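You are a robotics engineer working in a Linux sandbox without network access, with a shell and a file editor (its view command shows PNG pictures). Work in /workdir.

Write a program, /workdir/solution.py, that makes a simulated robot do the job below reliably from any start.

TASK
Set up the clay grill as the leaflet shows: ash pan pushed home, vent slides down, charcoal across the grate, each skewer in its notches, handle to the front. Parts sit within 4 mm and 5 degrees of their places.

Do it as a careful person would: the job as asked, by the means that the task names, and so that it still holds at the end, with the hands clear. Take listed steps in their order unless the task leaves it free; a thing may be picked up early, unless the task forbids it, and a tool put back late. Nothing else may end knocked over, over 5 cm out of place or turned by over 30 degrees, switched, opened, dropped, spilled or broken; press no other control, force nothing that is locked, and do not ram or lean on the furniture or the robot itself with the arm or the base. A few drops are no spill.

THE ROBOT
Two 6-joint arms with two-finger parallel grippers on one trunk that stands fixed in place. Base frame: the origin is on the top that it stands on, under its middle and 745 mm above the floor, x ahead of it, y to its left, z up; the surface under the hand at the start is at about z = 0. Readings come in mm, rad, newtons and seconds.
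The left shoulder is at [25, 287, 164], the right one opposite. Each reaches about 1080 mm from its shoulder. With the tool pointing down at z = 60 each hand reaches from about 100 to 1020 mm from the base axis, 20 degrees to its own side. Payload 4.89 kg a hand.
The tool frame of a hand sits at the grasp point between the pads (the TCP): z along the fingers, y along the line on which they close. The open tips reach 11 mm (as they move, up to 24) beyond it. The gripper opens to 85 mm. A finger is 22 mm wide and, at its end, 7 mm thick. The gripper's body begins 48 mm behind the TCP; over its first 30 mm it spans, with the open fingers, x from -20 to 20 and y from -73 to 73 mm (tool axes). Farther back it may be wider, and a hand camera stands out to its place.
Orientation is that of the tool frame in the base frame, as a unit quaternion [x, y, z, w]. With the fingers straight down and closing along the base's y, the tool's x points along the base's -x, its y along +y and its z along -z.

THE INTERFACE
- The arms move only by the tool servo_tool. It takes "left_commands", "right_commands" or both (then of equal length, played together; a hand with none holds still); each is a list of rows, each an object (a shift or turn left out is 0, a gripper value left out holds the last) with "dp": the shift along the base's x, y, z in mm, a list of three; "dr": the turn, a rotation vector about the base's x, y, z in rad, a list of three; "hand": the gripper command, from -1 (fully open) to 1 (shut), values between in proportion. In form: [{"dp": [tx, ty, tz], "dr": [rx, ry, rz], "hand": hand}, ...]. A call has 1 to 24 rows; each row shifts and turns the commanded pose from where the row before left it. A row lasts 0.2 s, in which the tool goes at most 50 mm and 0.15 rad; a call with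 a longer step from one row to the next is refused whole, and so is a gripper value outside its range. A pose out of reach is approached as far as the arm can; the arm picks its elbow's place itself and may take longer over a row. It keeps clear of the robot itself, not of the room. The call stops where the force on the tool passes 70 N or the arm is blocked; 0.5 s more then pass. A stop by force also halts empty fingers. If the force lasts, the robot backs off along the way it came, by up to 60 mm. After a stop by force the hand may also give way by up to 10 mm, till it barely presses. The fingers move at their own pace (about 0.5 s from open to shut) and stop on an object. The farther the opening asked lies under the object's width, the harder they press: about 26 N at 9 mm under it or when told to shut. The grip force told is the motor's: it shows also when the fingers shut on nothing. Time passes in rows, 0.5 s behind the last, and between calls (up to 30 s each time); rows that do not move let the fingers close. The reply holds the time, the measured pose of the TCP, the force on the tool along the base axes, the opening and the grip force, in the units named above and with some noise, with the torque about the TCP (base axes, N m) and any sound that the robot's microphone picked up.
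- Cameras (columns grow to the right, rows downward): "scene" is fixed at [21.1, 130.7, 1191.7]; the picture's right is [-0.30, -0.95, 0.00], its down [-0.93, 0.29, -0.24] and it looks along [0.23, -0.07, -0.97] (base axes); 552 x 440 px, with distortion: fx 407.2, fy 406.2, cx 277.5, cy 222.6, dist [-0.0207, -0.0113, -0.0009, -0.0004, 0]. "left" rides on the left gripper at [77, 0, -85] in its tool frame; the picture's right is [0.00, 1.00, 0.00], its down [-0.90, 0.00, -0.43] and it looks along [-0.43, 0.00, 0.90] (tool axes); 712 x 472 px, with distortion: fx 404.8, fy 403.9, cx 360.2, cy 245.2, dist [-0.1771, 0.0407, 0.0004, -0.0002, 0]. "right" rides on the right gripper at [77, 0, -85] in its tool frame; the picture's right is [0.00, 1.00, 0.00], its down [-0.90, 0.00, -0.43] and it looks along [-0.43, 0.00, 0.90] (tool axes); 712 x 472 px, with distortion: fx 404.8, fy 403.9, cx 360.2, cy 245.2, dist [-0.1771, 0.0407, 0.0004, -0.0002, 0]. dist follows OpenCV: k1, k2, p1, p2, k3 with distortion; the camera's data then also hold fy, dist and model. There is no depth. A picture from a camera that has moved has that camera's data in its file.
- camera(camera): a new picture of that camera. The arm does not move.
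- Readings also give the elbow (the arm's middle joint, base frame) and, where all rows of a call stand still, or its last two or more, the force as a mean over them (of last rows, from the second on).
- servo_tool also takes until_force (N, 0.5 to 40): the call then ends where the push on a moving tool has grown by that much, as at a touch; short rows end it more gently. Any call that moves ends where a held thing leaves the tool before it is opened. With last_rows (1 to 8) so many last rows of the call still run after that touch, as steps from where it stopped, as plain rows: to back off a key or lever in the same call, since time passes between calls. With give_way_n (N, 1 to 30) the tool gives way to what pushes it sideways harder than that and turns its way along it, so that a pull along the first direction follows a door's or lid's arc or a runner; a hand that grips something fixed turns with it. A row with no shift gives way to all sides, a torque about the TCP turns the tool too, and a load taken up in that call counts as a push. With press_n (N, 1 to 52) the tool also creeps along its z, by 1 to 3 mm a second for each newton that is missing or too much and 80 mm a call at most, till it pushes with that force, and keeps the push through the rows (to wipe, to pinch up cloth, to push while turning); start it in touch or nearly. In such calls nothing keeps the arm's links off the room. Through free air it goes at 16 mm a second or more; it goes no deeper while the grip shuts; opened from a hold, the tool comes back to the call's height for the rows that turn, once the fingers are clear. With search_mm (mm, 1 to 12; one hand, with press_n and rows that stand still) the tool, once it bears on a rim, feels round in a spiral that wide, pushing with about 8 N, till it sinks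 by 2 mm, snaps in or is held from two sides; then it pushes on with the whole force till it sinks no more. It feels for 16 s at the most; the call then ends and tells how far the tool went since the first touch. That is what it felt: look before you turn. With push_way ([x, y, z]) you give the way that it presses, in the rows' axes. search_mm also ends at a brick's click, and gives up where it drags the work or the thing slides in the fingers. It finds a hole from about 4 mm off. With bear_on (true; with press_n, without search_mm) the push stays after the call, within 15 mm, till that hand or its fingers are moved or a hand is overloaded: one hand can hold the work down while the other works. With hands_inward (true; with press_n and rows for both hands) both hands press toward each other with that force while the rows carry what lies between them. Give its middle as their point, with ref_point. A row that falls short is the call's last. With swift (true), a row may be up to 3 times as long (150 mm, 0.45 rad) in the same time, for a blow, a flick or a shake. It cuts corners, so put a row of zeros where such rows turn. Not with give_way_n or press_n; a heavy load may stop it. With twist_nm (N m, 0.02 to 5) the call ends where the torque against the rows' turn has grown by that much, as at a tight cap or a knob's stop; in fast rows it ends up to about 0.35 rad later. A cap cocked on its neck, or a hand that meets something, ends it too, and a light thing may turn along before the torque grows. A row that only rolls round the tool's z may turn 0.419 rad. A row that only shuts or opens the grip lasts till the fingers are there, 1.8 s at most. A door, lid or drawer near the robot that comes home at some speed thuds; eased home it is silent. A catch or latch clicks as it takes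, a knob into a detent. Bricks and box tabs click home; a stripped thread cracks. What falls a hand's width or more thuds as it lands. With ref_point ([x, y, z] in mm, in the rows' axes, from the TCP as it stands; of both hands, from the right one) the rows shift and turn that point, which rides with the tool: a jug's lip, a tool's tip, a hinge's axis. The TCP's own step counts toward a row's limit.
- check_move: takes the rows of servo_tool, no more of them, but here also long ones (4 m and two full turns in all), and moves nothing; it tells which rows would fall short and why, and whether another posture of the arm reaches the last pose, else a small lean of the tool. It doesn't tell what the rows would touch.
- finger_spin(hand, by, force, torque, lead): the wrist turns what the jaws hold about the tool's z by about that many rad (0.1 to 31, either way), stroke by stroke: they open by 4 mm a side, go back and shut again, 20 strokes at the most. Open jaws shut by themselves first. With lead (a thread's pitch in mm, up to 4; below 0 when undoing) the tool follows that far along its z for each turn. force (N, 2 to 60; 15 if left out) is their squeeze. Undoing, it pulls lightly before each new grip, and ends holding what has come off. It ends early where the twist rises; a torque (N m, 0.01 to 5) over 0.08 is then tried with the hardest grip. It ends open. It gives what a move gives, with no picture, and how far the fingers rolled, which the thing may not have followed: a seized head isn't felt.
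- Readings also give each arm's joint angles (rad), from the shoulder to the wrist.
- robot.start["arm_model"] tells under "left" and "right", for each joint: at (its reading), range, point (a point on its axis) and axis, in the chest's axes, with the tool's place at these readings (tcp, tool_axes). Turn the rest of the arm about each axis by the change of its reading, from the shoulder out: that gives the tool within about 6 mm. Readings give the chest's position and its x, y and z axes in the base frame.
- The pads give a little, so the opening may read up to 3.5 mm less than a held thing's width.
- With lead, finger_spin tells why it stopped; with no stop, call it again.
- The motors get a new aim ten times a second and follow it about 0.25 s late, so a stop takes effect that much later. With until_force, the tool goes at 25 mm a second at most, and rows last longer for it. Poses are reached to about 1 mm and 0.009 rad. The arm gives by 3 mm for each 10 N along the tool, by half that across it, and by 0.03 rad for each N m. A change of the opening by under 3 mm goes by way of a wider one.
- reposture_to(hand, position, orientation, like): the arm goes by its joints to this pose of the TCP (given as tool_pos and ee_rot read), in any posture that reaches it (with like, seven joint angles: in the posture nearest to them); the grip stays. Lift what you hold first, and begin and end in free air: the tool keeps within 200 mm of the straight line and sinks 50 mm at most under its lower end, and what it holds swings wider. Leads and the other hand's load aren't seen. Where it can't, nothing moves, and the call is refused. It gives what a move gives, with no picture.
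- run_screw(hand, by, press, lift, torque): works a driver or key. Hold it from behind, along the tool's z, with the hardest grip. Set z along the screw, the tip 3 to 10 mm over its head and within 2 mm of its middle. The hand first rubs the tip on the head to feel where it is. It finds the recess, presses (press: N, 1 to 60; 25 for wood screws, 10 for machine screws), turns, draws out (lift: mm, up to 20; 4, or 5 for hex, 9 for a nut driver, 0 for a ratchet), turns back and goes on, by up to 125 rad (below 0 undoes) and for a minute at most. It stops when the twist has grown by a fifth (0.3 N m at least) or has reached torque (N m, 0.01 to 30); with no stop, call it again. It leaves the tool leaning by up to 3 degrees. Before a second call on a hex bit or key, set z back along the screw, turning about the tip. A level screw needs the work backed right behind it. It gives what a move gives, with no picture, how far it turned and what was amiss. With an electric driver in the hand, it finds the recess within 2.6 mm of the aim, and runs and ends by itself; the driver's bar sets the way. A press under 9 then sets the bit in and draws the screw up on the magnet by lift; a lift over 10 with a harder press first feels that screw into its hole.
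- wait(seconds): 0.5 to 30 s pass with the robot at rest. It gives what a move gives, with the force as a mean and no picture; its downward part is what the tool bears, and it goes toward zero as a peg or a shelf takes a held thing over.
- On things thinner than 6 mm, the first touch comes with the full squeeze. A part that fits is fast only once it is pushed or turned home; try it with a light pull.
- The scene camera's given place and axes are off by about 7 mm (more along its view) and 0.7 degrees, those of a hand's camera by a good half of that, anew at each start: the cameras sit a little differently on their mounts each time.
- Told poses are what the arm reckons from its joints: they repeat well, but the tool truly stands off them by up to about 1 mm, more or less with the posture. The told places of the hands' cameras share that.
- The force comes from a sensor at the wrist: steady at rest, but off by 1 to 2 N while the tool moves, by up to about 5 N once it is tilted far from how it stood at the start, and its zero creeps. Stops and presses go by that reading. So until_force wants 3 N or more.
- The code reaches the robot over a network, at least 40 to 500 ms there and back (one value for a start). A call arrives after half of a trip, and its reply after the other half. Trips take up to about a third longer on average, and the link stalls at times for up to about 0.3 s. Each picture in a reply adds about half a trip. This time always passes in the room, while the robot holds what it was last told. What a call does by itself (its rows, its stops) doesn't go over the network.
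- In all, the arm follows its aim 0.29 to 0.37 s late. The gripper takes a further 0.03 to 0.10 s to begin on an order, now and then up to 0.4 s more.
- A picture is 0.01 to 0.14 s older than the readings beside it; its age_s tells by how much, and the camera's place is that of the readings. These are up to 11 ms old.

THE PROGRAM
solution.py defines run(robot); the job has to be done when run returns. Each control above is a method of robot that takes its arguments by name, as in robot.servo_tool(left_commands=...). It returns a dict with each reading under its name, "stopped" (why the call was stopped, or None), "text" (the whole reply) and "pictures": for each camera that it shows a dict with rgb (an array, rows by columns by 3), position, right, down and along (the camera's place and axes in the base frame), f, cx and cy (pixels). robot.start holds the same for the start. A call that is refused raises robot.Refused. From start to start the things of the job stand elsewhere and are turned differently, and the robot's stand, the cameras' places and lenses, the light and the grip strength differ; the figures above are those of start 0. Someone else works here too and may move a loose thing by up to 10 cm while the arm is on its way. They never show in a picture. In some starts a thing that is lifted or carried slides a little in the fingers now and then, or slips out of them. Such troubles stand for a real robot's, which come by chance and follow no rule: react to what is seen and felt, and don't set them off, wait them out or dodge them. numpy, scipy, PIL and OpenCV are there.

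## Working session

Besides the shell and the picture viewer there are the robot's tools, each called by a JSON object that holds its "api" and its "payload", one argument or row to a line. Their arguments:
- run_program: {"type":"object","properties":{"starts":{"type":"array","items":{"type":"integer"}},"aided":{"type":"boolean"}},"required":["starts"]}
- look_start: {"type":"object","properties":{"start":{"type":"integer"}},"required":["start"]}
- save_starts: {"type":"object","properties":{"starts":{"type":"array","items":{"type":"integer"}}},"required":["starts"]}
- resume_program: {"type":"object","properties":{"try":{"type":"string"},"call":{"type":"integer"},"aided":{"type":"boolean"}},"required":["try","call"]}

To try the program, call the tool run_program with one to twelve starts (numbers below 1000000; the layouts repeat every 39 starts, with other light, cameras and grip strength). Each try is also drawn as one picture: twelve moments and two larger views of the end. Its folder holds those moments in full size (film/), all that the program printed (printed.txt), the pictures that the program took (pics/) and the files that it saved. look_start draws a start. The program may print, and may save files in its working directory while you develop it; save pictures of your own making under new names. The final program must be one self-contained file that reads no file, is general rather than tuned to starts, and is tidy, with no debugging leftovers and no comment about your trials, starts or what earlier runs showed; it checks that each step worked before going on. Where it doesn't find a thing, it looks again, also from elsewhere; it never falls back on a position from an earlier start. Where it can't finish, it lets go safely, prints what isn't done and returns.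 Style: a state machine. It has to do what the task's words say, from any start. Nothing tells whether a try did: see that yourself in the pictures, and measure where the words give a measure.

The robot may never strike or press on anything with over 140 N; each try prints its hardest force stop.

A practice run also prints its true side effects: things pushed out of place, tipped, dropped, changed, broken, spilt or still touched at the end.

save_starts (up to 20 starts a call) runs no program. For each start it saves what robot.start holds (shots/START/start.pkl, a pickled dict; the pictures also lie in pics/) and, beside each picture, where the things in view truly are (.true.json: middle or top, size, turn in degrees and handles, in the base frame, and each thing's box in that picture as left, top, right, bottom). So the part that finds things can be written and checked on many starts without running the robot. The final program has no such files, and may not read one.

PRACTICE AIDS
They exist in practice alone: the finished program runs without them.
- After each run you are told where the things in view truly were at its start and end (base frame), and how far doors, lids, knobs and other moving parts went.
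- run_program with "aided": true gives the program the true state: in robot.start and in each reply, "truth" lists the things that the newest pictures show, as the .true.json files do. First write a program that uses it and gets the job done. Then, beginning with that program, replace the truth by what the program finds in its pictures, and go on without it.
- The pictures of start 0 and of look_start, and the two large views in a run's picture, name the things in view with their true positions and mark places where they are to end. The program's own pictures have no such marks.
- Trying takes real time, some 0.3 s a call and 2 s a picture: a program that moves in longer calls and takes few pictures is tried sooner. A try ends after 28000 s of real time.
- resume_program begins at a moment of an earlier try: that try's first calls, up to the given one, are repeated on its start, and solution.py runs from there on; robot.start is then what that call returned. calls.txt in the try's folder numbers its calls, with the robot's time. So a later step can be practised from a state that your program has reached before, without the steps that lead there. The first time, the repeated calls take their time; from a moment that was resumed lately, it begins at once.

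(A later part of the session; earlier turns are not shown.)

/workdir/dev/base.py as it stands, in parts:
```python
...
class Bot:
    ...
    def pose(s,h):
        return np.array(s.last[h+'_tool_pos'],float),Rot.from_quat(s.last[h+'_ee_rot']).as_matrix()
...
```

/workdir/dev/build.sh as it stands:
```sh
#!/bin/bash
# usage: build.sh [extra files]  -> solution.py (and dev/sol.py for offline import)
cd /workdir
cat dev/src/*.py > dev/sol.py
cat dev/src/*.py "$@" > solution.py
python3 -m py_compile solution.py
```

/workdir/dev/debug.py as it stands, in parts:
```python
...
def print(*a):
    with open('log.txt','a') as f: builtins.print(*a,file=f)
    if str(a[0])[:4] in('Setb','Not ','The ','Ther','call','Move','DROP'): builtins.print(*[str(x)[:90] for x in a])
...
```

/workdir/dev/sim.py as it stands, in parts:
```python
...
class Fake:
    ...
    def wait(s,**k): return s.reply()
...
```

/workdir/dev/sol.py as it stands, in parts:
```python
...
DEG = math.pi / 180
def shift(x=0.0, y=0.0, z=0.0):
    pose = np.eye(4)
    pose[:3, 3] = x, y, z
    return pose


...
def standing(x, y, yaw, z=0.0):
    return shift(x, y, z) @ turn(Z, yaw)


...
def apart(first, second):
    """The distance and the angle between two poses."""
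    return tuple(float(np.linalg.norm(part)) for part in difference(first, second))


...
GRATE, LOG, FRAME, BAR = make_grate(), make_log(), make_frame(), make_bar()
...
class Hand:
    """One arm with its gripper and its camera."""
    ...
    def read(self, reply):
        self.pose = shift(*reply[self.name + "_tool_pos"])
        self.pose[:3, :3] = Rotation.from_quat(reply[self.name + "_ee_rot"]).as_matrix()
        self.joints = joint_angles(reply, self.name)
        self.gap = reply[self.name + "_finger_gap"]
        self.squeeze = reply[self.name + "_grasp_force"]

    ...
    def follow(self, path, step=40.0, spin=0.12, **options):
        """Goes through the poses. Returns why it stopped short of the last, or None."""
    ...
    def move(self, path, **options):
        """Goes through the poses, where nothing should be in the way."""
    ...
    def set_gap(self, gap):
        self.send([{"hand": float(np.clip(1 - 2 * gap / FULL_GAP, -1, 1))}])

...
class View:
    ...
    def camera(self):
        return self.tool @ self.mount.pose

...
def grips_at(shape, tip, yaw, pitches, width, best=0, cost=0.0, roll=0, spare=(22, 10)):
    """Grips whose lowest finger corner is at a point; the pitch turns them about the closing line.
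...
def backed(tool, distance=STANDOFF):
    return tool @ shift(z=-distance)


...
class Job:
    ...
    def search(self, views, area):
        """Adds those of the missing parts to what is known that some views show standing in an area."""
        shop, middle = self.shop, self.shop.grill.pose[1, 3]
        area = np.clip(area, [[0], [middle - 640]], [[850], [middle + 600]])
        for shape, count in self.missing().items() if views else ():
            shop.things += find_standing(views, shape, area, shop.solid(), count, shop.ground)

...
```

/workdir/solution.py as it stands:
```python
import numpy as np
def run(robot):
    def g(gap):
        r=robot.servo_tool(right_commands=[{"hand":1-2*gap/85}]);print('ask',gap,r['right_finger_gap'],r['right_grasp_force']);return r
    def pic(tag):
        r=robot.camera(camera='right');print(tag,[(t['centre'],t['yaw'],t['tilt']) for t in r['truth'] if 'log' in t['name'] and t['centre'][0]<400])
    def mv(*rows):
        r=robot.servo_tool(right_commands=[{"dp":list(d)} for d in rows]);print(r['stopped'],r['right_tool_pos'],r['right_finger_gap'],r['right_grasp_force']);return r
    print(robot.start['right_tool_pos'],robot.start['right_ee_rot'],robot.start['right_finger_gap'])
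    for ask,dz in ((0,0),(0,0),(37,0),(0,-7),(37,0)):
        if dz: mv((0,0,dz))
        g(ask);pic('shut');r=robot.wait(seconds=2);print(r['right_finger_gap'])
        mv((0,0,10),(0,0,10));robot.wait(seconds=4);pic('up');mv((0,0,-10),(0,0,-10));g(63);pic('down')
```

```bash
cd /workdir && cat dev/debug.py dev/drops.py dev/suspect.py dev/only.py; cat dev/rlib.py; cat dev/r1.py; cat dev/ed.py
```

```text
# ---- development hooks
import pickle, time as _time
np.set_printoptions(precision=1, suppress=True, linewidth=170)
import builtins
def print(*a):
    with open('log.txt','a') as f: builtins.print(*a,file=f)
    if str(a[0])[:4] in('Setb','Not ','The ','Ther','call','Move','DROP'): builtins.print(*[str(x)[:90] for x in a])
_N={'clay grill':GRILL,'ash pan':PAN,'fire grate':GRATE,'charcoal log':LOG,'rim frame':FRAME,'notched bar':BAR,'vent slide':SLIDE,'dumpling skewer':DUMPLING,'leek skewer':LEEK,'meatball skewer':MEATBALL,'square dish':DISH,'leaflet':LEAFLET}
_D=dict(job=None,state='',n=0,calls=0,t=0.0,truth=[])
def _true(shape,pose):
    c=moved(pose,np.array(shape.solid.edges()).reshape(-1,3));mid=(np.array(shape.solid.edges()).reshape(-1,3));mid=moved(pose,(mid.min(0)+mid.max(0))/2)
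    T=[t for t in _D['truth'] if _N.get(t['name']) is shape]
    if not T: return ''
    t=min(T,key=lambda t:np.linalg.norm(mid-t['centre']))
    dy=(yaw_of(pose)/DEG-t['yaw']+180/len(shape.turns))%(360/len(shape.turns))-180/len(shape.turns)
    return f"vs truth {mid-t['centre']} yaw {dy:.1f} tilt {math.degrees(math.acos(min(1,pose[2,2]))):.1f}/{t['tilt']}"
def _where(r,h):
    j=_D['job']
    try:
        T=shift(*r[h+'_tool_pos']);T[:3,:3]=Rotation.from_quat(r[h+'_ee_rot']).as_matrix()
        d,r2=difference(j.plan.goal.place,inverse(j.shop.base(j.plan.goal))@T@j.plan.hand.load.pose);return f'{d} {r2/DEG}'
    except Exception: return ''
_seen=[]
def _watch():
    j=_D['job'];first=not _seen
    for t in _D['truth']:
        if t['name'] in _N and not any(n==t['name'] and np.linalg.norm(np.subtract(c,t['centre']))<3.5 for n,c in _seen):
            _seen.append((t['name'],t['centre']))
            if sum(n==t['name'] for n,c in _seen)>{'charcoal log':3,'vent slide':2,'notched bar':2}.get(t['name'],1) and not(j.plan and j.plan.thing.shape is _N[t['name']] and _D['state'] in('align','verify')):
                print('   MOVED',_D['state'],t['name'],t['centre'],t['yaw'],'tilt',t['tilt'])
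class _Robot:
    def __init__(s,r): s.r=r;s.start=r.start;s.Refused=r.Refused
    def __getattr__(s,k):
        f=getattr(s.r,k)
        def g(**a):
            r=f(**a);_D['calls']+=1;_D['t']=r.get('time',_D['t'])
            if k=='camera': _D['truth']=r.get('truth') or [];_D['pic']=r['pictures'][a['camera']];_watch()
            elif r.get('stopped') or 'sound' in r['text'].lower():
                h='left' if 'left_commands' in a else 'right'
                print('      stop:',(r.get('stopped') or '').replace('the force on the tool changed by as much as was asked; the commanded pose now lies on the row\'s line, as far along as the tool got','touch'),np.array(r[h+'_wrist_force']),'at',_where(r,h),[l for l in r['text'].split('\n') if 'sound' in l.lower()])
            return r
        return g
_look=Workshop.look
def _look2(shop,hand):
    v=_look(shop,hand);_D['n']+=1;v.n=_D['n']
    pic=dict(_D['pic']);pic['rgb']=cv2.imencode('.png',pic['rgb'])[1]
    idx=lambda t:(t.shape.name,t.pose.copy(),t.held)
    pickle.dump(dict(pic=pic,hand=hand.name,tool=hand.pose,gap=hand.gap,mount=hand.mount.pose,arms=(v.arms.poses,v.arms.halves),truth=_D['truth'],state=_D['state'],
        joints={h.name:h.joints for h in shop.hands},seated={k:shop.things.index(t) for k,t in shop.seated.items()},lead=_D.get('lead'),things=[idx(t) for t in shop.things+[h.load for h in shop.hands if h.load]]),open(f'v{v.n:03}.pkl','wb'))
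    return v
Workshop.look=_look2
_depth=[0]
def _logged(f):
    def g(views,thing,solid,spread,*a):
        before=thing.pose.copy();_depth[0]+=1;s=f(views,thing,solid,spread,*a);_depth[0]-=1
        if not _depth[0] and _D['state'] not in('find_parts','sweep') and not _D.get('quiet') and thing.shape is not PADS:
            d,r=difference(before,thing.pose);P=views[-1].tool@thing.pose if thing.held else thing.pose
            print(f"    fit v{[v.n for v in views]} {thing.shape.name}{' held' if thing.held else ''} s={s.share:.2f} last={np.array(support(views[-1:],thing,solid)).round(2).tolist()} d={d} r={r/DEG}",_true(thing.shape,P))
        return s
    return g
locate=_logged(locate);refit=_logged(refit)
def _wrap(name):
    f=getattr(Job,name)
    def g(job):
        known=[id(t) for t in job.shop.things];_D['state']=name;t0=_time.process_time();r=f(job);p=job.plan
        if name=='choose' and r==job.approach:
            z=p.grip.tool[:3,2];print(f"[{_D['calls']} t={_D['t']:.0f}] PLAN {p.thing.shape.name} at {p.thing.pose[:3,3]} -> {p.goal.name or p.goal.place[:2,3]} {p.hand.name} lean {math.degrees(math.acos(-z[2])):.0f} x {p.grip.tool[:3,0]} open {p.grip.opening} cost {p.cost:.1f} cpu {_time.process_time()-t0:.1f}")
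        if name=='grip': print('    gap',p.hand.gap,p.hand.squeeze)
        if name=='seat' and r==job.release:
            B=job.shop.base(p.goal);d,r2=difference(p.goal.place,inverse(B)@p.hand.pose@p.hand.load.pose);print('    seated off',d,r2/DEG,'squeeze',p.hand.squeeze,'tries',job.tries)
        if name=='seat' and r!=job.release: print('    not seated, try',job.tries)
        if name=='verify' and p.goal.name:
            d,r2=difference(p.goal.place,inverse(job.shop.grill.pose)@p.thing.pose);print('    VERIFY',p.goal.name,d,r2/DEG)
        if name in('inspect','sweep','make_room','review','sight_grill','second_look'): print(f"[{_D['calls']} t={_D['t']:.0f}] {name} up to v{_D['n']}",[f'{t.shape.name} {_true(t.shape,t.pose)}' for t in job.shop.things if id(t) not in known],[s.name for s in job.missing()])
        if name in('find_parts','inspect'): print('   found',[(t.shape.name[:6],*t.pose[:2,3].round().astype(int).tolist(),round(yaw_of(t.pose)/DEG)) for t in job.shop.things if id(t) not in known],f'cpu {_time.process_time()-t0:.1f}')
        return r
    setattr(Job,name,g)
for _n in 'survey find_grill calibrate find_front find_parts inspect sweep make_room sight_grill free_hand choose approach grip carry align seat release verify recover let_go review second_look finish'.split():
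    if hasattr(Job,_n): _wrap(_n)
def _quiet(name):
    f=getattr(Job,name)
    def g(*a):
        _D['quiet']=1
        try: return f(*a)
        finally: _D['quiet']=0
    setattr(Job,name,g)
_quiet('hunt');_quiet('search')
_lose=Job.lose
def _lose2(job,t): _D['lead']=(t.shape.name,t.pose.copy());_lose(job,t)
Job.lose=_lose2
def run(robot):
    _D['job']=Job(_Robot(robot));_D['job'].run();print('calls',_D['calls'],'pics',_D['n'],'time',_D['t'],'cpu',_time.process_time())


# ---- practice drops
_rng=np.random.default_rng(int(abs(_time.time()))%100000)
_dropped=set()
DROP_CHANCE={PAN:0.3,GRATE:0.4,FRAME:0.4}
_carry=Job.carry
def _carry2(job):
    p=job.plan
    if not p.goal.name or p.goal.name in _dropped: return _carry(job)
    _dropped.add(p.goal.name)
    if _rng.random()>DROP_CHANCE.get(p.goal.shape,0.5): return _carry(job)
    hand=p.hand;legs=[];move=hand.move
    hand.move=lambda path,**k:legs.append(path)
    try: _carry(job)
    finally: del hand.move
    path=stepwise([hand.aim]+[q for l in legs for q in l],40)
    k=max(2,int(round(_rng.random()**0.7*(len(path)-1))))
    if k>2: hand.move(path[1:k-1])
    rows=[dict(dp=a.tolist(),dr=b.tolist(),hand=float(np.clip(1-2*(p.grip.width+25)/85,-1,1))) for a,b in (difference(*q) for q in zip(path[k-2:k],path[k-1:k+1]))]
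    hand.send(rows);hand.set_gap(0)
    P=hand.pose@hand.load.pose
    print('DROP',p.goal.name,f'{k}/{len(path)-1}',moved(inverse(job.shop.grill.pose),P[:3,3]).round())
    raise Setback('dropped')
Job.carry=_carry2


_review=Job.review
def _review2(job):
    first=not _D.get('rev');_D['rev']=1
    r=_review(job);print('    suspects',[g.name for g,_ in job.suspects])
    if first: job.suspects+=[(g,job.shop.seated[g.name].pose) for g in GOALS[:7]]
    return r
Job.review=_review2
del GOALS[1:7]
from vlib import *
SH={s.name:s for s in NAMES.values()}
def rview(run,n):
    f=glob.glob(f'/workdir/runs/{run}/v{n:03}.pkl')[0];d=pickle.load(open(f,'rb'))
    pic=dict(d['pic']);pic['rgb']=cv2.imdecode(pic['rgb'],1)
    v=View(pic,d['tool'][:3,3],Placed(None,d['mount']),d['gap'],Solid(*d['arms']));v.d=d;v.hand=d['hand'];v.n=n
    v.things=[Placed(SH[a],b,c) for a,b,c in d['things']]
    v.truth=[Placed(NAMES[t['name']],true_pose(t)) for t in d['truth'] if t['name'] in NAMES]
    return v
def montage(ims,cols,out='/workdir/dev/a.png'):
    while len(ims)%cols: ims.append(np.zeros_like(ims[0]))
    cv2.imwrite(out,np.vstack([np.hstack(ims[i:i+cols]) for i in range(0,len(ims),cols)]))
if __name__=='__main__':
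    run=sys.argv[1];mode=sys.argv[2];ns=list(map(int,sys.argv[3:]));ims=[]
    for n in ns:
        v=rview(run,n);im=overlay(v,[t for t in {'t':v.truth,'b':v.things,'n':[]}[mode] if t.shape is not LEAFLET],1.0 if len(ns)<7 else 0.7)
        cv2.putText(im,f"{n} {v.d['state']} {v.hand}",(5,20),0,0.6,(0,255,255),2);ims.append(im)
    montage(ims,1 if len(ns)==1 else 2 if len(ns)<7 else 3)
def survey_views(run,upto=14):
    V=[rview(run,n) for n in range(1,upto+1)];M={}
    for n in range(upto+1,60):
        d=pickle.load(open(f'/workdir/runs/{run}/v{n:03}.pkl','rb'));M.setdefault(d['hand'],Placed(None,d['mount']))
        if len(M)==2: break
    for v in V: v.mount=M.get(v.hand,v.mount)
    return V
from rlib import *
import re
for run in sys.argv[1:]:
    m=re.search(r'review up to v(\d+)',open(f'../runs/{run}/log.txt').read())
    n=int(m.group(1));V=[rview(run,k) for k in (n-2,n-1,n)];T=[t for t in V[-1].things if not t.held]
    print(run,[v.d['state'] for v in V])
    row=[]
    for name,i in V[-1].d['seated'].items():
        t=T[i];solid=union(x.solid() for x in T if x is not t and x.shape is not DISH)
        def sup(P):
            c=Placed(t.shape,P@t.pose);return locate(V,c,solid,spread_of(1.2,1,0.3,0.2))
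        s=sup(shift());o=[sup(shift(*d)).share for d in((6,0,0),(-6,0,0),(0,6,0),(0,-6,0),(0,0,6),(14,14,0))]
        print(f'   {name:17} {s.share:.2f} {s.seen:4.0f} ',' '.join(f'{x:.2f}' for x in o))
def sub(p,*pairs):
    s=open(p).read()
    for a,b in pairs:
        assert s.count(a)==1,(p,a,s.count(a))
        s=s.replace(a,b)
    open(p,'w').write(s)
def between(p,a,b,new):
    s=open(p).read();i=s.index(a);j=s.index(b,i) if b else len(s)
    open(p,'w').write(s[:i]+new+s[j:])
```

```bash
cd /workdir && dev/build.sh && cp -r dev/src dev/src_026 && cat dev/vlib.py && ls runs | tail -20 && grep -n "log" runs/026_start29/log.txt | cut -c1-210 | sed -n 1,70p
```

```text
import pickle,glob,time,sys
from sol import *
np.set_printoptions(precision=2,suppress=True,linewidth=170)
NAMES={'clay grill':GRILL,'ash pan':PAN,'fire grate':GRATE,'charcoal log':LOG,'rim frame':FRAME,'notched bar':BAR,'vent slide':SLIDE,'dumpling skewer':DUMPLING,'leek skewer':LEEK,'meatball skewer':MEATBALL,'square dish':DISH,'leaflet':LEAFLET}
def true_pose(t):
    s=NAMES[t['name']];P=standing(*t['centre'][:2],t['yaw']*DEG,t['foot_top_z'][0]+s.height)
    return P@shift(y=16.5) if 'skewer' in t['name'] else P
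def load(f):
    d=pickle.load(open(f,'rb'));K={h:Linkage(d['start'],h) for h in('left','right')}
    M={h:Placed(None,CAMERA_MOUNT) for h in K};V=[]
    for p in d['pics']:
        v=View(p['pic'],p['tool'][:3,3],M[p['hand']],p['gap'],union(K[h].solid(p['joints'][h]) for h in K)+box(45,45,(0,1200)))
        v.tag,v.hand=p['tag'],p['hand'];V.append(v)
    T=[Placed(NAMES[t['name']],true_pose(t)) for t in d['truth'] if t['name'] in NAMES]
    return V,M,T
def overlay(v,things,sc=1.0,crop=None,gamma=0.7):
    im=v.rgb[:,:,::-1];im=(255*(im/np.percentile(im,99.5)).clip(0,1)**gamma).astype(np.uint8);im=cv2.resize(im,None,fx=sc,fy=sc,interpolation=cv2.INTER_CUBIC)
    for t in things:
        for tr in traces([v],t,union(o.solid() for o in things if o is not t and not o.held)):
            m,trust=tr.nearest(np.zeros(len(tr.weights)),1.3)
            for u,k in zip((tr.pixels+0.5)*sc-0.5,trust): cv2.circle(im,(int(round(u[0])),int(round(u[1]))),1 if sc>1.4 else 0,(0,255,0) if k>0.35 else (0,0,255),-1)
    im=im[::-1,::-1]
    if crop: im=im[int(crop[1]*sc):int(crop[3]*sc),int(crop[0]*sc):int(crop[2]*sc)]
    return im.copy()
def err(t,ref):
    best=None
    for S in t.shape.turns:
        d,r=difference(ref.pose,t.pose@S)
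        if best is None or np.linalg.norm(r)<np.linalg.norm(best[1]): best=(d,r)
    return np.r_[best[0],best[1]/DEG]
def calibrate(V,M,g0):
    G={}
    for h in M:
        W=[v for v in V if v.hand==h];pads=Placed(PADS,np.eye(4),True)
        rough_fit(W[:3],pads,Solid(),np.array([2.5,2.5,3,0,0,0]));M[h].correct(np.r_[-pads.pose[:3,3],0,0,0]);pads.pose=np.eye(4)
        g=Placed(GRILL,g0.pose);rough_fit(W,g,Solid(),spread_of(4,2))
        fine_fit([(W,g,Solid()),(W[-1:],pads,Solid())],{g:spread_of(5,2,0.3),M[h]:spread_of(3,.4,3,.4)},(4,2.5,1.6,1,1))
        G[h]=g
    return G
def edge_offsets(items,width=2.0,show=10):
    """items: (views,thing,solid); per straight edge (folded by symmetry) the offset in mm in the thing's frame"""
    acc={}
    for W,t,solid in items:
        for v in W:
            for tr in traces([v],t,solid,1e-9):
                m,k=tr.nearest(np.zeros(len(tr.weights)),width)
                S=tr.slopes[t][:,:3]@t.pose[:3,:3]
                for row,s,mi,ki,w in zip(tr.rows,S,m,k,tr.weights):
                    ax=np.abs(row[3:6]).argmax();p=row[:3].copy();sg=np.where(p<0,-1,1)
                    if row[8]!=0: continue
                    if len(t.shape.turns)==1 and t.shape is not PADS:
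                        sg[{PAN:1,SLIDE:0}.get(t.shape,1)]=1
                    if t.shape is PADS: sg[0]=sg[2]=1
                    p=p*sg;p[ax]=np.nan
                    acc.setdefault(tuple('.' if np.isnan(x) else round(float(x),1) for x in p),[]).append([*(s*sg),mi,ki*w,w])
    for key,A in sorted(acc.items(),key=lambda kv:-len(kv[1]))[:show]:
        A=np.array(A);S=A[:,:3].copy();S[:,key.index('.')]=0;w=A[:,4]
        x=np.zeros(3)
        for _ in range(5):
            ww=w/(1+((A[:,3]-S@x)/0.6)**2);x=np.linalg.solve(S.T@(S*ww[:,None])+np.eye(3)*3,S.T@(ww*A[:,3]))
        print('   ',key,len(A),'trust',round(w.sum()/A[:,5].sum(),2),'offset',x,'res',round(float(np.median(abs(A[:,3]-S@x))),2))
def load_old(files):
    M={h:Placed(None,CAMERA_MOUNT) for h in('left','right')};V=[];T={}
    for f,h in files:
        d=pickle.load(open(f,'rb'));s=d['state']
        v=View(d['pic'],s[h+'_tool_pos'],M[h],s[h+'_finger_gap'],Solid());v.tag=f.split('/')[-1][:-4];v.hand=h;V.append(v)
        for t in d['truth'] or []:
            if t['name'] in NAMES: T[(t['name'],tuple(t['centre']))]=Placed(NAMES[t['name']],true_pose(t))
    return V,M,list(T.values())
019_start19
019_start23
019_start29
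019_start3
019_start37
019_start38
019_start9
020_start23
021_start23
022_start23
023_start23
024_start23
025_start23
026_start23
026_start29
026_start32
026_start38
026_start7
026_start9
027_start29
2:   found [('rim fr', 425, 61, 89), ('ash pa', 273, -270, -104), ('grate', 255, -45, 78), ('log', 123, -541, 134), ('log', 241, -432, 23), ('log', 204, -679, 91), ('notche', 550, 143, 90), ('notche', 666, -385
12:    fit v[17, 18, 19, 20] log s=0.99 last=[0.98, 160.63] d=[ 0.5  0.  -0.5] r=[0.  0.  0.3] vs truth [-0.2 -0.5 -0.7] yaw 0.5 tilt 0.0/0
69:[212 t=545] PLAN log at [ 204.  -678.5   17.8] -> left log right lean 0 x [-0. -1. -0.] open 63 cost 4.0 cpu 0.9
70:    fit v[44] log s=0.98 last=[0.98, 141.61] d=[-0.4  1.  -0.2] r=[0.  0.  0.1] vs truth [-0.3  0.5 -0.4] yaw -0.2 tilt 0.0/0
71:    fit v[44, 45] log s=0.99 last=[0.98, 144.0] d=[-0.1 -0.2  0.4] r=[0. 0. 0.] vs truth [-0.5  0.3 -0. ] yaw -0.1 tilt 0.0/0
73:    fit v[46] log held s=0.90 last=[0.9, 98.0] d=[ 0.1 -0.1 -0.1] r=[ 0.1  0.6 -0.1] vs truth [ 0.5 -0.1  0.4] yaw 0.6 tilt 0.6/0
77:    fit v[47, 48] log s=0.92 last=[0.91, 135.91] d=[-0.4 -0.1  0.6] r=[-0.1  0.1 -0.1] vs truth [-0.2 -0.8  0.4] yaw 0.4 tilt 0.1/0
78:    VERIFY left log [ 0.1 -0.4  0.6] [-0.1 -0.1 -0.1]
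79:[236 t=594] PLAN log at [ 123.  -540.7   17.8] -> [ 240.  -615.8] right lean 30 x [-0. -1. -0.] open 45.6 cost 8.9 cpu 1.2
80:    fit v[49] log s=0.98 last=[0.98, 139.3] d=[0.2 0.2 0.2] r=[0.  0.  0.2] vs truth [-0.8 -0.5 -0. ] yaw 0.2 tilt 0.0/0
81:    fit v[49, 50] log s=0.98 last=[0.97, 138.81] d=[0.2 0.1 0.2] r=[0. 0. 0.] vs truth [-0.5 -0.4  0.1] yaw 0.2 tilt 0.0/0
87:[255 t=634] PLAN log at [ 240.  -615.8   17.8] -> right log right lean 0 x [-0. -1. -0.] open 63 cost 3.3 cpu 0.7
88:   MOVED approach charcoal log [240.0, -616.0, 18.0] 150.0 tilt 0
89:    fit v[52] log s=0.98 last=[0.98, 141.28] d=[-0.5 -0.5  0.1] r=[0.  0.  0.2] vs truth [-0.5 -0.3 -0.1] yaw 0.2 tilt 0.0/0
90:    fit v[52, 53] log s=0.99 last=[0.98, 144.0] d=[-0.   0.1  0.1] r=[0. 0. 0.] vs truth [-0.5 -0.2  0. ] yaw 0.3 tilt 0.0/0
92:    fit v[54] log held s=0.93 last=[0.93, 100.0] d=[ 1.1 -0.2  0.3] r=[-0.   0.7  0. ] vs truth [0.3 0.2 0.6] yaw 0.2 tilt 0.9/0
96:    fit v[55, 56] log s=0.94 last=[0.92, 135.75] d=[-0.4 -0.2  0.2] r=[-0.2  0.1  0.4] vs truth [-0.1  0.1  0. ] yaw -0.1 tilt 0.2/0
97:    VERIFY right log [ 0.2 -0.4  0.2] [-0.1 -0.2  0.4]
98:[277 t=676] PLAN log at [ 241.8 -431.5   17.3] -> [ 280.  -415.8] left lean 30 x [ 0.  1. -0.] open 45.6 cost 10.6 cpu 1.5
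99:    fit v[57] log s=0.98 last=[0.98, 139.06] d=[-0.6  0.6  0.1] r=[ 0.  0. -0.] vs truth [-0.8  0.1 -0.6] yaw 0.5 tilt 0.0/0
100:    fit v[57, 58] log s=0.97 last=[0.95, 139.54] d=[0.5 0.  0.4] r=[ 0.  0. -0.] vs truth [-0.3  0.1 -0.2] yaw 0.4 tilt 0.0/0
103:   MOVED sight_grill charcoal log [223.0, -437.0, 18.0] -158.0 tilt 60
105:[296 t=725] sight_grill up to v59 [] ['log']
107:    fit v[60, 61, 62, 63] log s=0.99 last=[0.98, 120.76] d=[-0.  -0.  -0.1] r=[0. 0. 0.] vs truth [-0.2 -0.9 -0.3] yaw 0.6 tilt 0.0/60
112:    fit v[60, 61, 62, 63] log s=0.95 last=[0.0, 0.0] d=[-0.5  0.4  0.2] r=[ 0.1  0.1 -0.2] vs truth [-0.9  0.1  0.6] yaw 0.2 tilt 0.1/0
113:    fit v[60, 61, 62, 63] log s=0.93 last=[0.81, 27.96] d=[-0.6 -0.  -0. ] r=[ 0.  -0.1 -0. ] vs truth [-0.2  0.7 -0. ] yaw -0.1 tilt 0.2/0
114:[310 t=757] inspect up to v63 ['log vs truth [-0.2 -0.9 -0.3] yaw 0.6 tilt 0.0/60'] []
115:   found [('log', 223, -438, 23)] cpu 2.5
116:[310 t=757] PLAN log at [ 222.8 -437.9   17.7] -> [ 280.  -455.8] right lean 30 x [ 0.  1. -0.] open 45.6 cost 10.5 cpu 1.5
117:    fit v[64] log s=0.98 last=[0.98, 139.32] d=[-0.2  0.1  0.2] r=[ 0.  0. -0.] vs truth [-0.3 -0.8 -0.1] yaw 0.5 tilt 0.0/60
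118:    fit v[64, 65] log s=0.98 last=[0.96, 138.77] d=[0.3 0.1 0.2] r=[0. 0. 0.] vs truth [-0.1 -0.8  0.1] yaw 0.5 tilt 0.0/60
122:   MOVED sight_grill charcoal log [280.0, -456.0, 18.0] -150.0 tilt 60
125:[329 t=795] PLAN log at [ 280.  -455.8   17.8] -> middle log right lean 10 x [0.  1.  0.2] open 63 cost 5.1 cpu 0.4
126:    fit v[67] log s=0.98 last=[0.98, 172.38] d=[-0.8 -0.8  0.1] r=[ 0.   0.  -0.1] vs truth [-0.8 -0.6 -0.1] yaw -0.1 tilt 0.0/60
127:    fit v[67, 68] log s=0.99 last=[0.98, 150.19] d=[ 0.3 -0.   0.8] r=[ 0.  0. -0.] vs truth [-0.5 -0.6  0.8] yaw -0.1 tilt 0.0/60
129:    fit v[69] log held s=0.83 last=[0.83, 147.12] d=[ 4.   1.1 -3. ] r=[-0.2 -7.9 -1.8] vs truth [-3.4 -0.2  9. ] yaw 3.2 tilt 7.9/47
131:    fit v[70] log held s=0.90 last=[0.9, 159.49] d=[ 5.5 -0.4  0.1] r=[ 0.1  2.5 -0.2] vs truth [-6.8 -0.6 11.2] yaw 11.7 tilt 2.4/46
133:    fit v[71] log held s=0.88 last=[0.88, 167.28] d=[ 6.3  0.5 -3.8] r=[-0.3  2.6 -0.3] vs truth [-12.6   0.7  15.7] yaw 9.4 tilt 2.7/46
137:    fit v[72] log held s=0.86 last=[0.86, 178.32] d=[4.7 1.  3.8] r=[-0.2  2.8 -0.2] vs truth [-18.9   1.3  13.1] yaw 4.5 tilt 2.9/45
139:Setback: the log has slid too far in the fingers
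142:   MOVED sight_grill charcoal log [593.0, -435.0, 18.0] 176.0 tilt 60
145:[362 t=853] PLAN log at [ 600.  -415.8   17.8] -> middle log right lean 20 x [0.  0.9 0.3] open 63 cost 7.8 cpu 0.4
146:    fit v[74] log s=0.68 last=[0.68, 137.42] d=[2.1 0.3 0.1] r=[0.  0.  0.2] vs truth [ 9.1 19.5 -0.1] yaw 4.2 tilt 0.0/60
147:    fit v[74, 75] log s=0.65 last=[0.61, 146.8] d=[-0.1  0.1 -0.1] r=[ 0.  0. -0.] vs truth [ 9.  19.6 -0.2] yaw 4.2 tilt 0.0/60
149:    fit v[76] log held s=0.84 last=[0.84, 154.9] d=[ 2.8 -1.2  8.1] r=[-0.2  2.4 -0.1] vs truth [-23.2  -2.3  -1.1] yaw 2.6 tilt 2.6/45
151:    fit v[77] log held s=0.85 last=[0.85, 157.01] d=[2.7 1.1 1.9] r=[-0.6  1.3  1.4] vs truth [-26.9  -0.9  -4.4] yaw -1.0 tilt 1.6/45
153:    fit v[78] log held s=0.85 last=[0.85, 157.63] d=[ 6.4  0.2 -2. ] r=[-0.3  2.6  0.1] vs truth [-31.7  -2.2  -0.1] yaw -2.6 tilt 2.7/45
157:    fit v[79] log held s=0.88 last=[0.88, 160.78] d=[ 5.6 -0.3  2.1] r=[ 0.   2.6 -0.3] vs truth [-37.9  -2.7  -3.1] yaw -7.4 tilt 2.8/44
159:    fit v[80] log held s=0.87 last=[0.87, 167.29] d=[ 6.2  1.  -1.3] r=[-0.7  2.6  0.1] vs truth [-43.7  -2.   -1.9] yaw -10.7 tilt 3.0/45
161:    fit v[81] log held s=0.87 last=[0.87, 179.99] d=[2.3 1.9 5.3] r=[-0.2  1.4 -0.3] vs truth [-46.5   0.   -9.3] yaw -12.4 tilt 1.7/45
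165:    fit v[82] log held s=0.88 last=[0.88, 179.58] d=[ 5.7 -0.4 -2.9] r=[-0.2  2.5 -0.1] vs truth [-51.8  -1.1  -6.6] yaw -13.4 tilt 2.8/45
167:    fit v[83] log held s=0.88 last=[0.88, 184.66] d=[ 5.9  0.6 -6.7] r=[-0.4  2.7 -0.1] vs truth [-56.8   0.   -2.1] yaw -15.5 tilt 2.7/46
169:    fit v[84] log held s=0.88 last=[0.88, 193.38] d=[ 5.   0.3 -3. ] r=[ 0.   2.6 -0.1] vs truth [-60.8  -0.2  -1.6] yaw -17.4 tilt 2.8/46
173:    fit v[85] log held s=0.85 last=[0.85, 204.03] d=[ 5.1  0.9 -1.9] r=[-0.1  2.8  0.1] vs truth [-66.2   0.2  -1.7] yaw -18.6 tilt 2.8/47
175:Setback: the log has slid too far in the fingers
178:   MOVED sight_grill charcoal log [589.0, -488.0, 18.0] 170.0 tilt 60
181:[409 t=929] PLAN log at [ 600.  -415.8   17.8] -> [ 600.  -495.8] right lean 30 x [ 0.  1. -0.] open 45.6 cost 11.1 cpu 1.3
182:    fit v[87] log s=0.36 last=[0.36, 139.75] d=[-4.8 -0.1  0.2] r=[0.  0.  0.6] vs truth [ 6.2 72.1 -0. ] yaw 10.6 tilt 0.0/60
183:Setback: the log is not where it was seen
185:[416 t=944] sight_grill up to v88 [] ['log']
188:    fit v[89, 90, 91, 92] log s=0.99 last=[0.97, 133.03] d=[0.  0.  0.2] r=[ 0.  0. -0.] vs truth [ 0.4 -1.3 -0. ] yaw 0.0 tilt 0.0/60
193:    fit v[89, 90, 91, 92] log s=0.77 last=[0.72, 145.97] d=[-9.3 -2.1  8.8] r=[1.2 1.7 0.6] vs truth [ -9.5 -39.7   9.2] yaw 1.0 tilt 2.1/0
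194:    fit v[89, 90, 91, 92] log s=0.88 last=[0.86, 115.82] d=[  0.7 -10.8  18.9] r=[-2.   0.   0.2] vs truth [ 0.  -4.1 19. ] yaw 0.4 tilt 2.1/0
195:[424 t=958] inspect up to v92 ['log vs truth [ 0.4 -1.3 -0. ] yaw 0.0 tilt 0.0/60'] []
196:   found [('log', 589, -489, 170)] cpu 5.0
199:    fit v[95, 96] log s=0.82 last=[0.81, 181.26] d=[ 1.7  2.4 -0. ] r=[ 0.  -0.   0.2] vs truth [  1.6 -35.3   0.3] yaw 0.6 tilt 0.1/0
201:    fit v[97, 98] log s=0.83 last=[0.86, 190.14] d=[-2.5 16.3 14.4] r=[-2.4  1.   0.2] vs truth [-3.1 23.  14.4] yaw 0.4 tilt 2.8/0
203:There is no way to bring the middle log to its place.
204:Not done: middle log, rim frame, back bar, front bar, dumpling skewer, leek skewer, meatball skewer
```

```bash
cd /workdir && python3 - <<'E'
import glob,re
for f in sorted(glob.glob('runs/0[12]*/log.txt')):
    L=open(f).read().split('\n')
    for i,l in enumerate(L):
        if 'PLAN log' in l:
            m=re.search(r'(left|right) lean (\d+) x (\[.*?\]) open ([\d.]+) cost ([\d.]+)',l)
            gap=held=''
            for k in L[i+1:i+12]:
                if 'PLAN' in k: break
                if k.startswith('    gap') and not gap: gap=k.strip()
                if 'log held' in k and not held: held=k[k.index('s='):k.index('s=')+6]+' '+k[k.rindex('tilt'):]
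            print(f[5:-8],m.groups() if m else l[:80],gap,held)
E
```

```text
014_start15 ('left', '0', '[ 0.  1. -0.]', '63', '3.3') gap 40.7 force [ 0.3  0.  -0.6] s=0.92 tilt 0.8/0
014_start15 ('right', '0', '[ 0.  1. -0.]', '63', '3.3') gap 40.7 force [ 0.   0.6 -2. ] s=0.78 tilt 0.2/0
015_start18 ('right', '0', '[ 0.  1. -0.]', '63', '4.4') gap 41.0 force [ 0.  -0.8 -1. ] s=0.86 tilt 3.2/6
015_start18 ('left', '10', '[-0.  -1.  -0.2]', '63', '5.4') gap 41.0 force [-0.6 -1.3 -1.9] s=0.80 tilt 0.1/0
015_start18 ('right', '10', '[-0.  -1.  -0.2]', '63', '10.4') gap 41.0 force [-0.8  0.1 -1.1] s=0.94 tilt 1.4/1
017_start2 ('left', '0', '[ 0.  1. -0.]', '63', '4.6') gap 40.9 s=0.93 tilt 1.1/0
017_start2 ('right', '0', '[ 0.  1. -0.]', '63', '4.1') gap 40.9 s=0.91 tilt 0.8/0
017_start21 ('left', '0', '[-0. -1. -0.]', '63', '4.0') gap 40.9 s=0.93 tilt 1.3/0
017_start21 ('left', '0', '[-0. -1. -0.]', '63', '4.1') gap 40.9 s=0.91 tilt 1.1/0
017_start21 ('left', '30', '[0.  0.9 0.5]', '63', '12.2') gap 40.9 s=0.95 tilt 0.2/0
017_start35 ('left', '0', '[ 0.  1. -0.]', '63', '4.4') gap 40.7 s=0.93 tilt 0.8/0
017_start35 ('left', '0', '[-0. -1. -0.]', '63', '3.9') gap 40.7 s=0.95 tilt 1.7/0
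017_start37 ('left', '0', '[-0. -1. -0.]', '63', '5.0') gap 40.9 s=0.96 tilt 3.6/6
017_start37 ('right', '0', '[-0. -1. -0.]', '63', '4.1') gap 40.9 s=0.94 tilt 1.2/0
017_start37 ('right', '0', '[ 0.  1. -0.]', '63', '3.9') gap 40.9 s=0.92 tilt 1.0/0
017_start37 ('right', '30', '[ 0.  1. -0.]', '45.6', '16.9')  
017_start37 ('left', '20', '[-0.  -0.9 -0.3]', '63', '12.6') gap 40.9 s=0.91 tilt 1.3/0
017_start8 ('left', '0', '[-0. -1. -0.]', '63', '3.9') gap 40.9 s=0.95 tilt 0.9/0
017_start8 ('right', '0', '[-0. -1. -0.]', '63', '4.2') gap 40.9 s=0.96 tilt 0.9/0
017_start8 ('left', '0', '[-0. -1. -0.]', '63', '9.0') gap 40.9 s=0.92 tilt 1.0/0
018_start19 ('right', '0', '[ 0.  1. -0.]', '63', '3.9') gap 40.9 s=0.91 tilt 0.8/0
018_start19 ('left', '30', '[0.  0.9 0.5]', '63', '9.5') gap 40.9 s=0.96 tilt 0.3/3
018_start19 ('left', '0', '[-0. -1. -0.]', '63', '4.1') gap 40.9 
018_start19 ('left', '10', '[-0.  -1.   0.2]', '63', '7.5')  
018_start19 ('right', '10', '[ 0.   1.  -0.2]', '63', '7.6') gap 35.7 s=0.74 tilt 0.3/91
018_start19 ('right', '0', '[-0. -1. -0.]', '63', '6.8')  
018_start19 ('right', '0', '[ 0.  1. -0.]', '63', '5.2')  
018_start19 ('left', '0', '[ 0.  1. -0.]', '63', '5.2')  
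018_start19 ('left', '10', '[-0.  -1.  -0.2]', '63', '6.6')  
018_start19 ('left', '30', '[0.  0.9 0.5]', '63', '10.3') gap 40.9 
018_start2 ('left', '0', '[ 0.  1. -0.]', '63', '4.3') gap 40.9 s=0.91 tilt 0.4/0
018_start2 ('right', '0', '[ 0.  1. -0.]', '63', '4.0') gap 40.9 s=0.85 tilt 0.5/0
018_start2 ('right', '30', '[0.  0.9 0.5]', '63', '7.5') gap 40.9 s=0.94 tilt 1.0/0
018_start3 ('left', '10', '[-0.  -1.  -0.2]', '63', '5.0')  
018_start3 ('right', '20', '[0.  0.9 0.3]', '63', '6.9')  
018_start3 ('left', '20', '[-0.  -0.9 -0.3]', '63', '6.9')  
018_start3 ('left', '20', '[0.  0.9 0.3]', '63', '6.9') gap 40.7 s=0.96 tilt 0.4/0
018_start3 ('right', '20', '[-0.  -0.9 -0.3]', '63', '7.3') gap 40.7 s=0.94 tilt 0.8/0
018_start3 ('right', '30', '[0.  0.9 0.5]', '63', '7.4') gap 40.7 s=0.90 tilt 0.5/1
018_start35 ('left', '0', '[ 0.  1. -0.]', '63', '4.3') gap 40.7 s=0.94 tilt 0.8/0
018_start35 ('left', '0', '[-0. -1. -0.]', '63', '3.8') gap 40.7 s=0.95 tilt 1.0/0
018_start35 ('right', '20', '[-0.  -0.9 -0.3]', '63', '6.5') gap 40.7 s=0.94 tilt 0.8/0
018_start37 ('left', '0', '[-0. -1. -0.]', '63', '4.7') gap 40.9 s=0.96 tilt 0.6/0
018_start37 ('left', '0', '[-0. -1. -0.]', '63', '4.0') gap 40.9 s=0.81 tilt 0.3/0
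018_start37 ('left', '0', '[-0. -1. -0.]', '63', '4.7') gap 40.9 s=0.85 tilt 0.2/0
018_start37 ('right', '30', '[ 0.  1. -0.]', '45.6', '10.4') gap 35.6 s=0.91 tilt 0.5/0
018_start37 ('left', '0', '[ 0.  1. -0.]', '63', '3.9') gap 40.9 s=0.91 tilt 1.6/0
018_start38 ('right', '0', '[-0. -1. -0.]', '63', '4.0') gap 40.9 s=0.90 tilt 0.5/0
018_start38 ('right', '0', '[ 0.  1. -0.]', '63', '4.2') gap 40.9 s=0.84 tilt 0.7/0
018_start38 ('right', '20', '[0.  0.9 0.3]', '63', '6.2') gap 40.9 s=0.90 tilt 0.6/0
018_start6 ('left', '0', '[-0. -1. -0.]', '63', '4.5') gap 40.9 s=0.92 tilt 0.7/0
018_start6 ('right', '20', '[-0.  -0.9 -0.3]', '63', '7.6') gap 40.9 s=0.94 tilt 0.8/0
018_start6 ('right', '30', '[ 0.  1. -0.]', '45.6', '10.7') gap 35.6 s=0.90 tilt 0.7/0
018_start6 ('left', '0', '[-0. -1. -0.]', '63', '4.2') gap 40.9 s=0.90 tilt 0.5/0
019_start0 ('right', '0', '[-0. -1. -0.]', '63', '3.0') gap 40.9 s=0.94 tilt 1.0/0
019_start0 ('left', '0', '[ 0.  1. -0.]', '63', '3.0') gap 40.9 s=0.92 tilt 1.4/0
019_start0 ('right', '0', '[ 0.  1. -0.]', '63', '3.2') gap 40.9 s=0.90 tilt 0.4/0
019_start19 ('right', '0', '[ 0.  1. -0.]', '63', '3.2') gap 40.9 s=0.92 tilt 0.8/0
019_start19 ('right', '30', '[0.  0.9 0.5]', '63', '8.4') gap 40.9 
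019_start19 ('left', '0', '[ 0.  1. -0.]', '63', '3.8') gap 40.9 s=0.93 tilt 0.6/0
019_start19 ('right', '30', '[0.  0.9 0.5]', '63', '6.5') gap 40.9 
019_start19 ('right', '0', '[ 0.  1. -0.]', '63', '3.5') gap 40.9 s=0.92 tilt 0.2/121
019_start23 ('right', '0', '[ 0.  1. -0.]', '63', '3.8') gap 40.9 
019_start23 ('right', '0', '[ 0.  1. -0.]', '63', '3.1') gap 40.9 s=0.96 tilt 0.4/0
019_start23 ('right', '10', '[0.  1.  0.2]', '63', '4.3') gap 40.9 s=0.96 tilt 0.7/0
019_start23 ('right', '10', '[0.  1.  0.2]', '63', '4.5') gap 40.9 s=0.96 tilt 0.8/0
019_start3 ('right', '20', '[0.  0.9 0.3]', '63', '6.1') gap 40.7 s=0.95 tilt 0.5/0
019_start3 ('right', '20', '[-0.  -0.9 -0.3]', '63', '6.6') gap 40.7 s=0.94 tilt 0.5/0
019_start3 ('right', '30', '[0.  0.9 0.5]', '63', '6.8') gap 40.7 s=0.89 tilt 0.2/5
019_start37 ('left', '0', '[-0. -1. -0.]', '63', '3.5') gap 40.9 
019_start37 ('left', '0', '[-0. -1. -0.]', '63', '3.2') gap 40.9 s=0.91 tilt 0.5/5
019_start37 ('left', '0', '[-0. -1. -0.]', '63', '3.7') gap 40.9 s=0.94 tilt 1.2/0
019_start37 ('right', '30', '[ 0.  1. -0.]', '45.6', '9.0') gap 35.6 
019_start37 ('left', '0', '[-0. -1. -0.]', '63', '3.2') gap 40.9 s=0.95 tilt 0.4/0
019_start38 ('right', '0', '[-0. -1. -0.]', '63', '3.2') gap 40.9 s=0.87 tilt 0.4/0
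019_start38 ('right', '0', '[ 0.  1. -0.]', '63', '3.5') gap 40.9 s=0.83 tilt 0.9/0
019_start38 ('right', '20', '[0.  0.9 0.3]', '63', '5.4') gap 40.9 s=0.95 tilt 1.8/0
019_start9 ('right', '0', '[-0. -1. -0.]', '63', '3.3') gap 40.8 s=0.91 tilt 1.1/0
019_start9 ('right', '20', '[0.  0.9 0.3]', '63', '6.3') gap 40.8 s=0.96 tilt 0.5/0
019_start9 ('right', '30', '[ 0.  1. -0.]', '45.6', '11.3') gap 35.5 
019_start9 ('right', '20', '[-0.  -0.9 -0.3]', '63', '5.5') gap 40.8 s=0.93 tilt 0.7/0
026_start23 ('right', '0', '[ 0.  1. -0.]', '63', '3.8') gap 40.9 44.8 
026_start23 ('right', '0', '[ 0.  1. -0.]', '63', '3.0') gap 40.9 44.6 s=0.94 tilt 1.0/0
026_start23 ('right', '10', '[0.  1.  0.2]', '63', '4.1') gap 40.9 45.0 s=0.94 tilt 0.5/0
026_start23 ('right', '10', '[0.  1.  0.2]', '63', '4.3') gap 40.9 45.4 s=0.97 tilt 0.5/0
026_start29 ('right', '0', '[-0. -1. -0.]', '63', '4.0') gap 40.8 34.8 s=0.90 tilt 0.6/0
026_start29 ('right', '30', '[-0. -1. -0.]', '45.6', '8.9') gap 35.5 35.2 
026_start29 ('right', '0', '[-0. -1. -0.]', '63', '3.3') gap 40.8 34.6 s=0.93 tilt 0.9/0
026_start29 ('left', '30', '[ 0.  1. -0.]', '45.6', '10.6')  
026_start29 ('right', '30', '[ 0.  1. -0.]', '45.6', '10.5') gap 35.5 34.6 
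026_start29 ('right', '10', '[0.  1.  0.2]', '63', '5.1') gap 38.5 32.0 s=0.83 tilt 7.9/47
026_start29 ('right', '20', '[0.  0.9 0.3]', '63', '7.8') gap 38.0 30.7 s=0.84 tilt 2.6/45
026_start29 ('right', '30', '[ 0.  1. -0.]', '45.6', '11.1')  
026_start32 ('left', '0', '[ 0.  1. -0.]', '63', '3.3') gap 40.9 27.7 s=0.88 tilt 0.6/0
026_start32 ('right', '0', '[-0. -1. -0.]', '63', '3.2') gap 40.9 27.3 s=0.96 tilt 0.6/0
026_start32 ('right', '10', '[0.  1.  0.2]', '63', '4.3') gap 40.9 27.3 s=0.88 tilt 0.1/1
026_start38 ('right', '0', '[-0. -1. -0.]', '63', '3.1') gap 40.9 38.7 s=0.89 tilt 0.6/0
026_start38 ('right', '0', '[ 0.  1. -0.]', '63', '3.6') gap 40.9 39.3 s=0.80 tilt 0.2/0
026_start38 ('right', '20', '[0.  0.9 0.3]', '63', '5.7') gap 40.9 38.3 s=0.94 tilt 1.1/1
026_start7 ('left', '0', '[-0. -1. -0.]', '63', '3.2') gap 40.8 30.3 s=0.94 tilt 0.9/0
026_start7 ('left', '0', '[-0. -1. -0.]', '63', '3.0') gap 40.8 30.9 s=0.82 tilt 0.3/0
026_start7 ('right', '20', '[-0.  -0.9 -0.3]', '63', '5.4') gap 40.8 30.5 s=0.92 tilt 0.7/0
026_start9 ('right', '0', '[ 0.  1. -0.]', '63', '3.3') gap 40.8 31.8 s=0.96 tilt 0.9/0
026_start9 ('right', '20', '[0.  0.9 0.3]', '63', '6.2') gap 40.8 31.3 s=0.98 tilt 0.5/0
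026_start9 ('right', '30', '[ 0.  1. -0.]', '45.6', '11.3') gap 35.5 32.1 
026_start9 ('right', '20', '[-0.  -0.9 -0.3]', '63', '5.5') gap 40.8 31.9 s=0.92 tilt 0.5/0
```

```bash
cd /workdir && cat > dev/exp_log.py <<'E'

def run(robot):
    h=Hand(robot,'right');h.set_gap(63)
    def log():
        T=[t for t in robot.camera(camera='right')['truth'] if t['name']=='charcoal log']
        return min(T,key=lambda t:math.dist(t['centre'][:2],h.pose[:2,3]))
    h.move([shift(z=30)@h.aim])
    x0=h.aim[:3,1]
    for depth,side,lean in [(-5.5,0,10),(-5.5,0,0),(-8.5,0,10),(-8.5,1.5,10),(-8.5,-1.5,10),(-5.5,1.5,0),(-5.5,-1.5,0),(-8.5,4,0),(-8.5,-4,20),(-8.5,0,30),(-13,0,15),(-13,3,15)]:
        t=log();P=standing(*t['centre'][:2],t['yaw']*DEG,17.8)
        G=[g for g in grips_at(LOG,(0,0,depth),90,(lean,),41,spare=(22,))]
        tool=min((P@shift(x=side)@g.tool for g in G),key=lambda T:apart(T,h.aim)[1])
        h.move([backed(tool,30)]);h.move([tool],step=6);h.set_gap(0);g1=h.gap;t1=log()
        h.move([shift(z=22)@tool],step=10);robot.wait(seconds=2);h.read(robot.wait(seconds=0.5));t2=log()
        print(depth,side,lean,'| tilt',t['tilt'],t1['tilt'],t2['tilt'],'gap',g1,h.gap,'z',t2['centre'][2],round(h.pose[2,3]-tool[2,3],1))
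        h.follow([shift(z=-1)@tool],step=3,until_force=5);h.set_gap(63);h.move([backed(tool,30)])
E
dev/build.sh dev/exp_log.py && sed -n 330,338p runs/026_start29/calls.txt | cut -c1-150
```

```text
330 797.6 s servo_tool
331 801.2 s servo_tool
332 801.6 s camera
333 803.2 s servo_tool
334 804.6 s servo_tool
335 804.9 s camera
336 807.8 s servo_tool
337 809.8 s servo_tool
338 812.1 s servo_tool
```

{"api": "resume_program", "payload": {
  "try": "026_start29",
  "call": 336,
  "aided": true
}}

```text
start 29: the program crashed; ended at 832 s after 17 calls; force stops 0; side effects: none; picture: runs/028_start29/film.png
truly, at the start (base frame, mm): clay grill middle [480.0, -286.0, 58.0], turned -89.0 degrees; ash pan middle [273.0, -270.0, 15.0], turned -104.0 degrees; fire grate middle [256.0, -44.0, 11.0], turned -102.0 degrees; charcoal log middle [242.0, -431.0, 18.0], turned -157.0 degrees; charcoal log middle [124.0, -540.0, 18.0], turned 134.0 degrees; charcoal log middle [204.0, -678.0, 18.0], turned -89.0 degrees; vent slide middle [330.0, -447.0, 22.0], turned -60.0 degrees; vent slide middle [432.0, -477.0, 22.0], turned 117.0 degrees; rim frame middle [425.0, 62.0, 13.0], turned -91.0 degrees; notched bar middle [551.0, 143.0, 8.0], turned 90.0 degrees; notched bar middle [666.0, -385.0, 8.0], turned -73.0 degrees; dumpling skewer middle [422.0, -609.0, 18.0], turned -85.0 degrees; leek skewer middle [438.0, -712.0, 12.0], turned -134.0 degrees; meatball skewer middle [417.0, -557.0, 18.0], turned -85.0 degrees; leaflet middle [699.0, -20.0, 133.0], turned -90.0 degrees
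truly, at the end (base frame, mm): clay grill middle [480.0, -286.0, 58.0], turned -89.0 degrees; ash pan middle [454.0, -288.0, 41.0], turned -89.0 degrees; fire grate middle [480.0, -286.0, 69.0], turned -89.0 degrees; charcoal log middle [280.0, -455.0, 18.0], turned -151.0 degrees; charcoal log middle [481.0, -353.0, 82.0], turned -88.0 degrees; charcoal log middle [478.0, -220.0, 82.0], turned 91.0 degrees; vent slide middle [484.0, -427.0, 52.0], turned -89.0 degrees; rim frame middle [425.0, 62.0, 13.0], turned -91.0 degrees; notched bar middle [551.0, 143.0, 8.0], turned 90.0 degrees; notched bar middle [666.0, -385.0, 8.0], turned -73.0 degrees; dumpling skewer middle [422.0, -609.0, 18.0], turned -85.0 degrees; leek skewer middle [438.0, -712.0, 12.0], turned -134.0 degrees; meatball skewer middle [417.0, -557.0, 18.0], turned -85.0 degrees; square dish middle [423.0, -609.0, 6.0], turned -85.0 degrees; pine panel middle [406.0, 450.0, 78.0], turned -90.0 degrees; maple panel middle [355.0, 450.0, 78.0], turned -90.0 degrees
-5.5 0 10 | tilt 60 61 61 gap 40.8 40.8 z 40.0 22.0
Traceback (most recent call last):
  File "solution.py", line 2170, in run
    h.move([backed(tool,30)]);h.move([tool],step=6);h.set_gap(0);g1=h.gap;t1=log()
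                              ~~~~~~^^^^^^^^^^^^^^^
  File "solution.py", line 599, in move
    raise Setback(f"the {self.name} hand stopped on its way: {stop}")
<run_path>.Setback: the right hand stopped on its way: the arm fell short
```

```bash
cd /workdir && ls runs | tail -3 && python3 - <<'E'
import re
s=open('dev/exp_log.py').read()
s=re.sub(r"in \[\(-5.5,0,10\).*\]:","in [(-4.5,0,10),(-5.5,1.5,10),(-5.5,-1.5,10),(-8.5,0,10),(-8.5,1.5,10),(-8.5,-1.5,10),(-8.5,4,10),(-8.5,-4,20),(-8.5,0,30),(-13,3,15),(-3.5,0,10)]:",s)
open('dev/exp_log.py','w').write(s)
E
cat dev/exp_log.py | head -12; dev/build.sh dev/exp_log.py
```

```text
026_start9
027_start29
028_start29

def run(robot):
    h=Hand(robot,'right');h.set_gap(63)
    def log():
        T=[t for t in robot.camera(camera='right')['truth'] if t['name']=='charcoal log']
        return min(T,key=lambda t:math.dist(t['centre'][:2],h.pose[:2,3]))
    h.move([shift(z=30)@h.aim])
    x0=h.aim[:3,1]
    for depth,side,lean in [(-4.5,0,10),(-5.5,1.5,10),(-5.5,-1.5,10),(-8.5,0,10),(-8.5,1.5,10),(-8.5,-1.5,10),(-8.5,4,10),(-8.5,-4,20),(-8.5,0,30),(-13,3,15),(-3.5,0,10)]:
        t=log();P=standing(*t['centre'][:2],t['yaw']*DEG,17.8)
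        G=[g for g in grips_at(LOG,(0,0,depth),90,(lean,),41,spare=(22,))]
        tool=min((P@shift(x=side)@g.tool for g in G),key=lambda T:apart(T,h.aim)[1])
```

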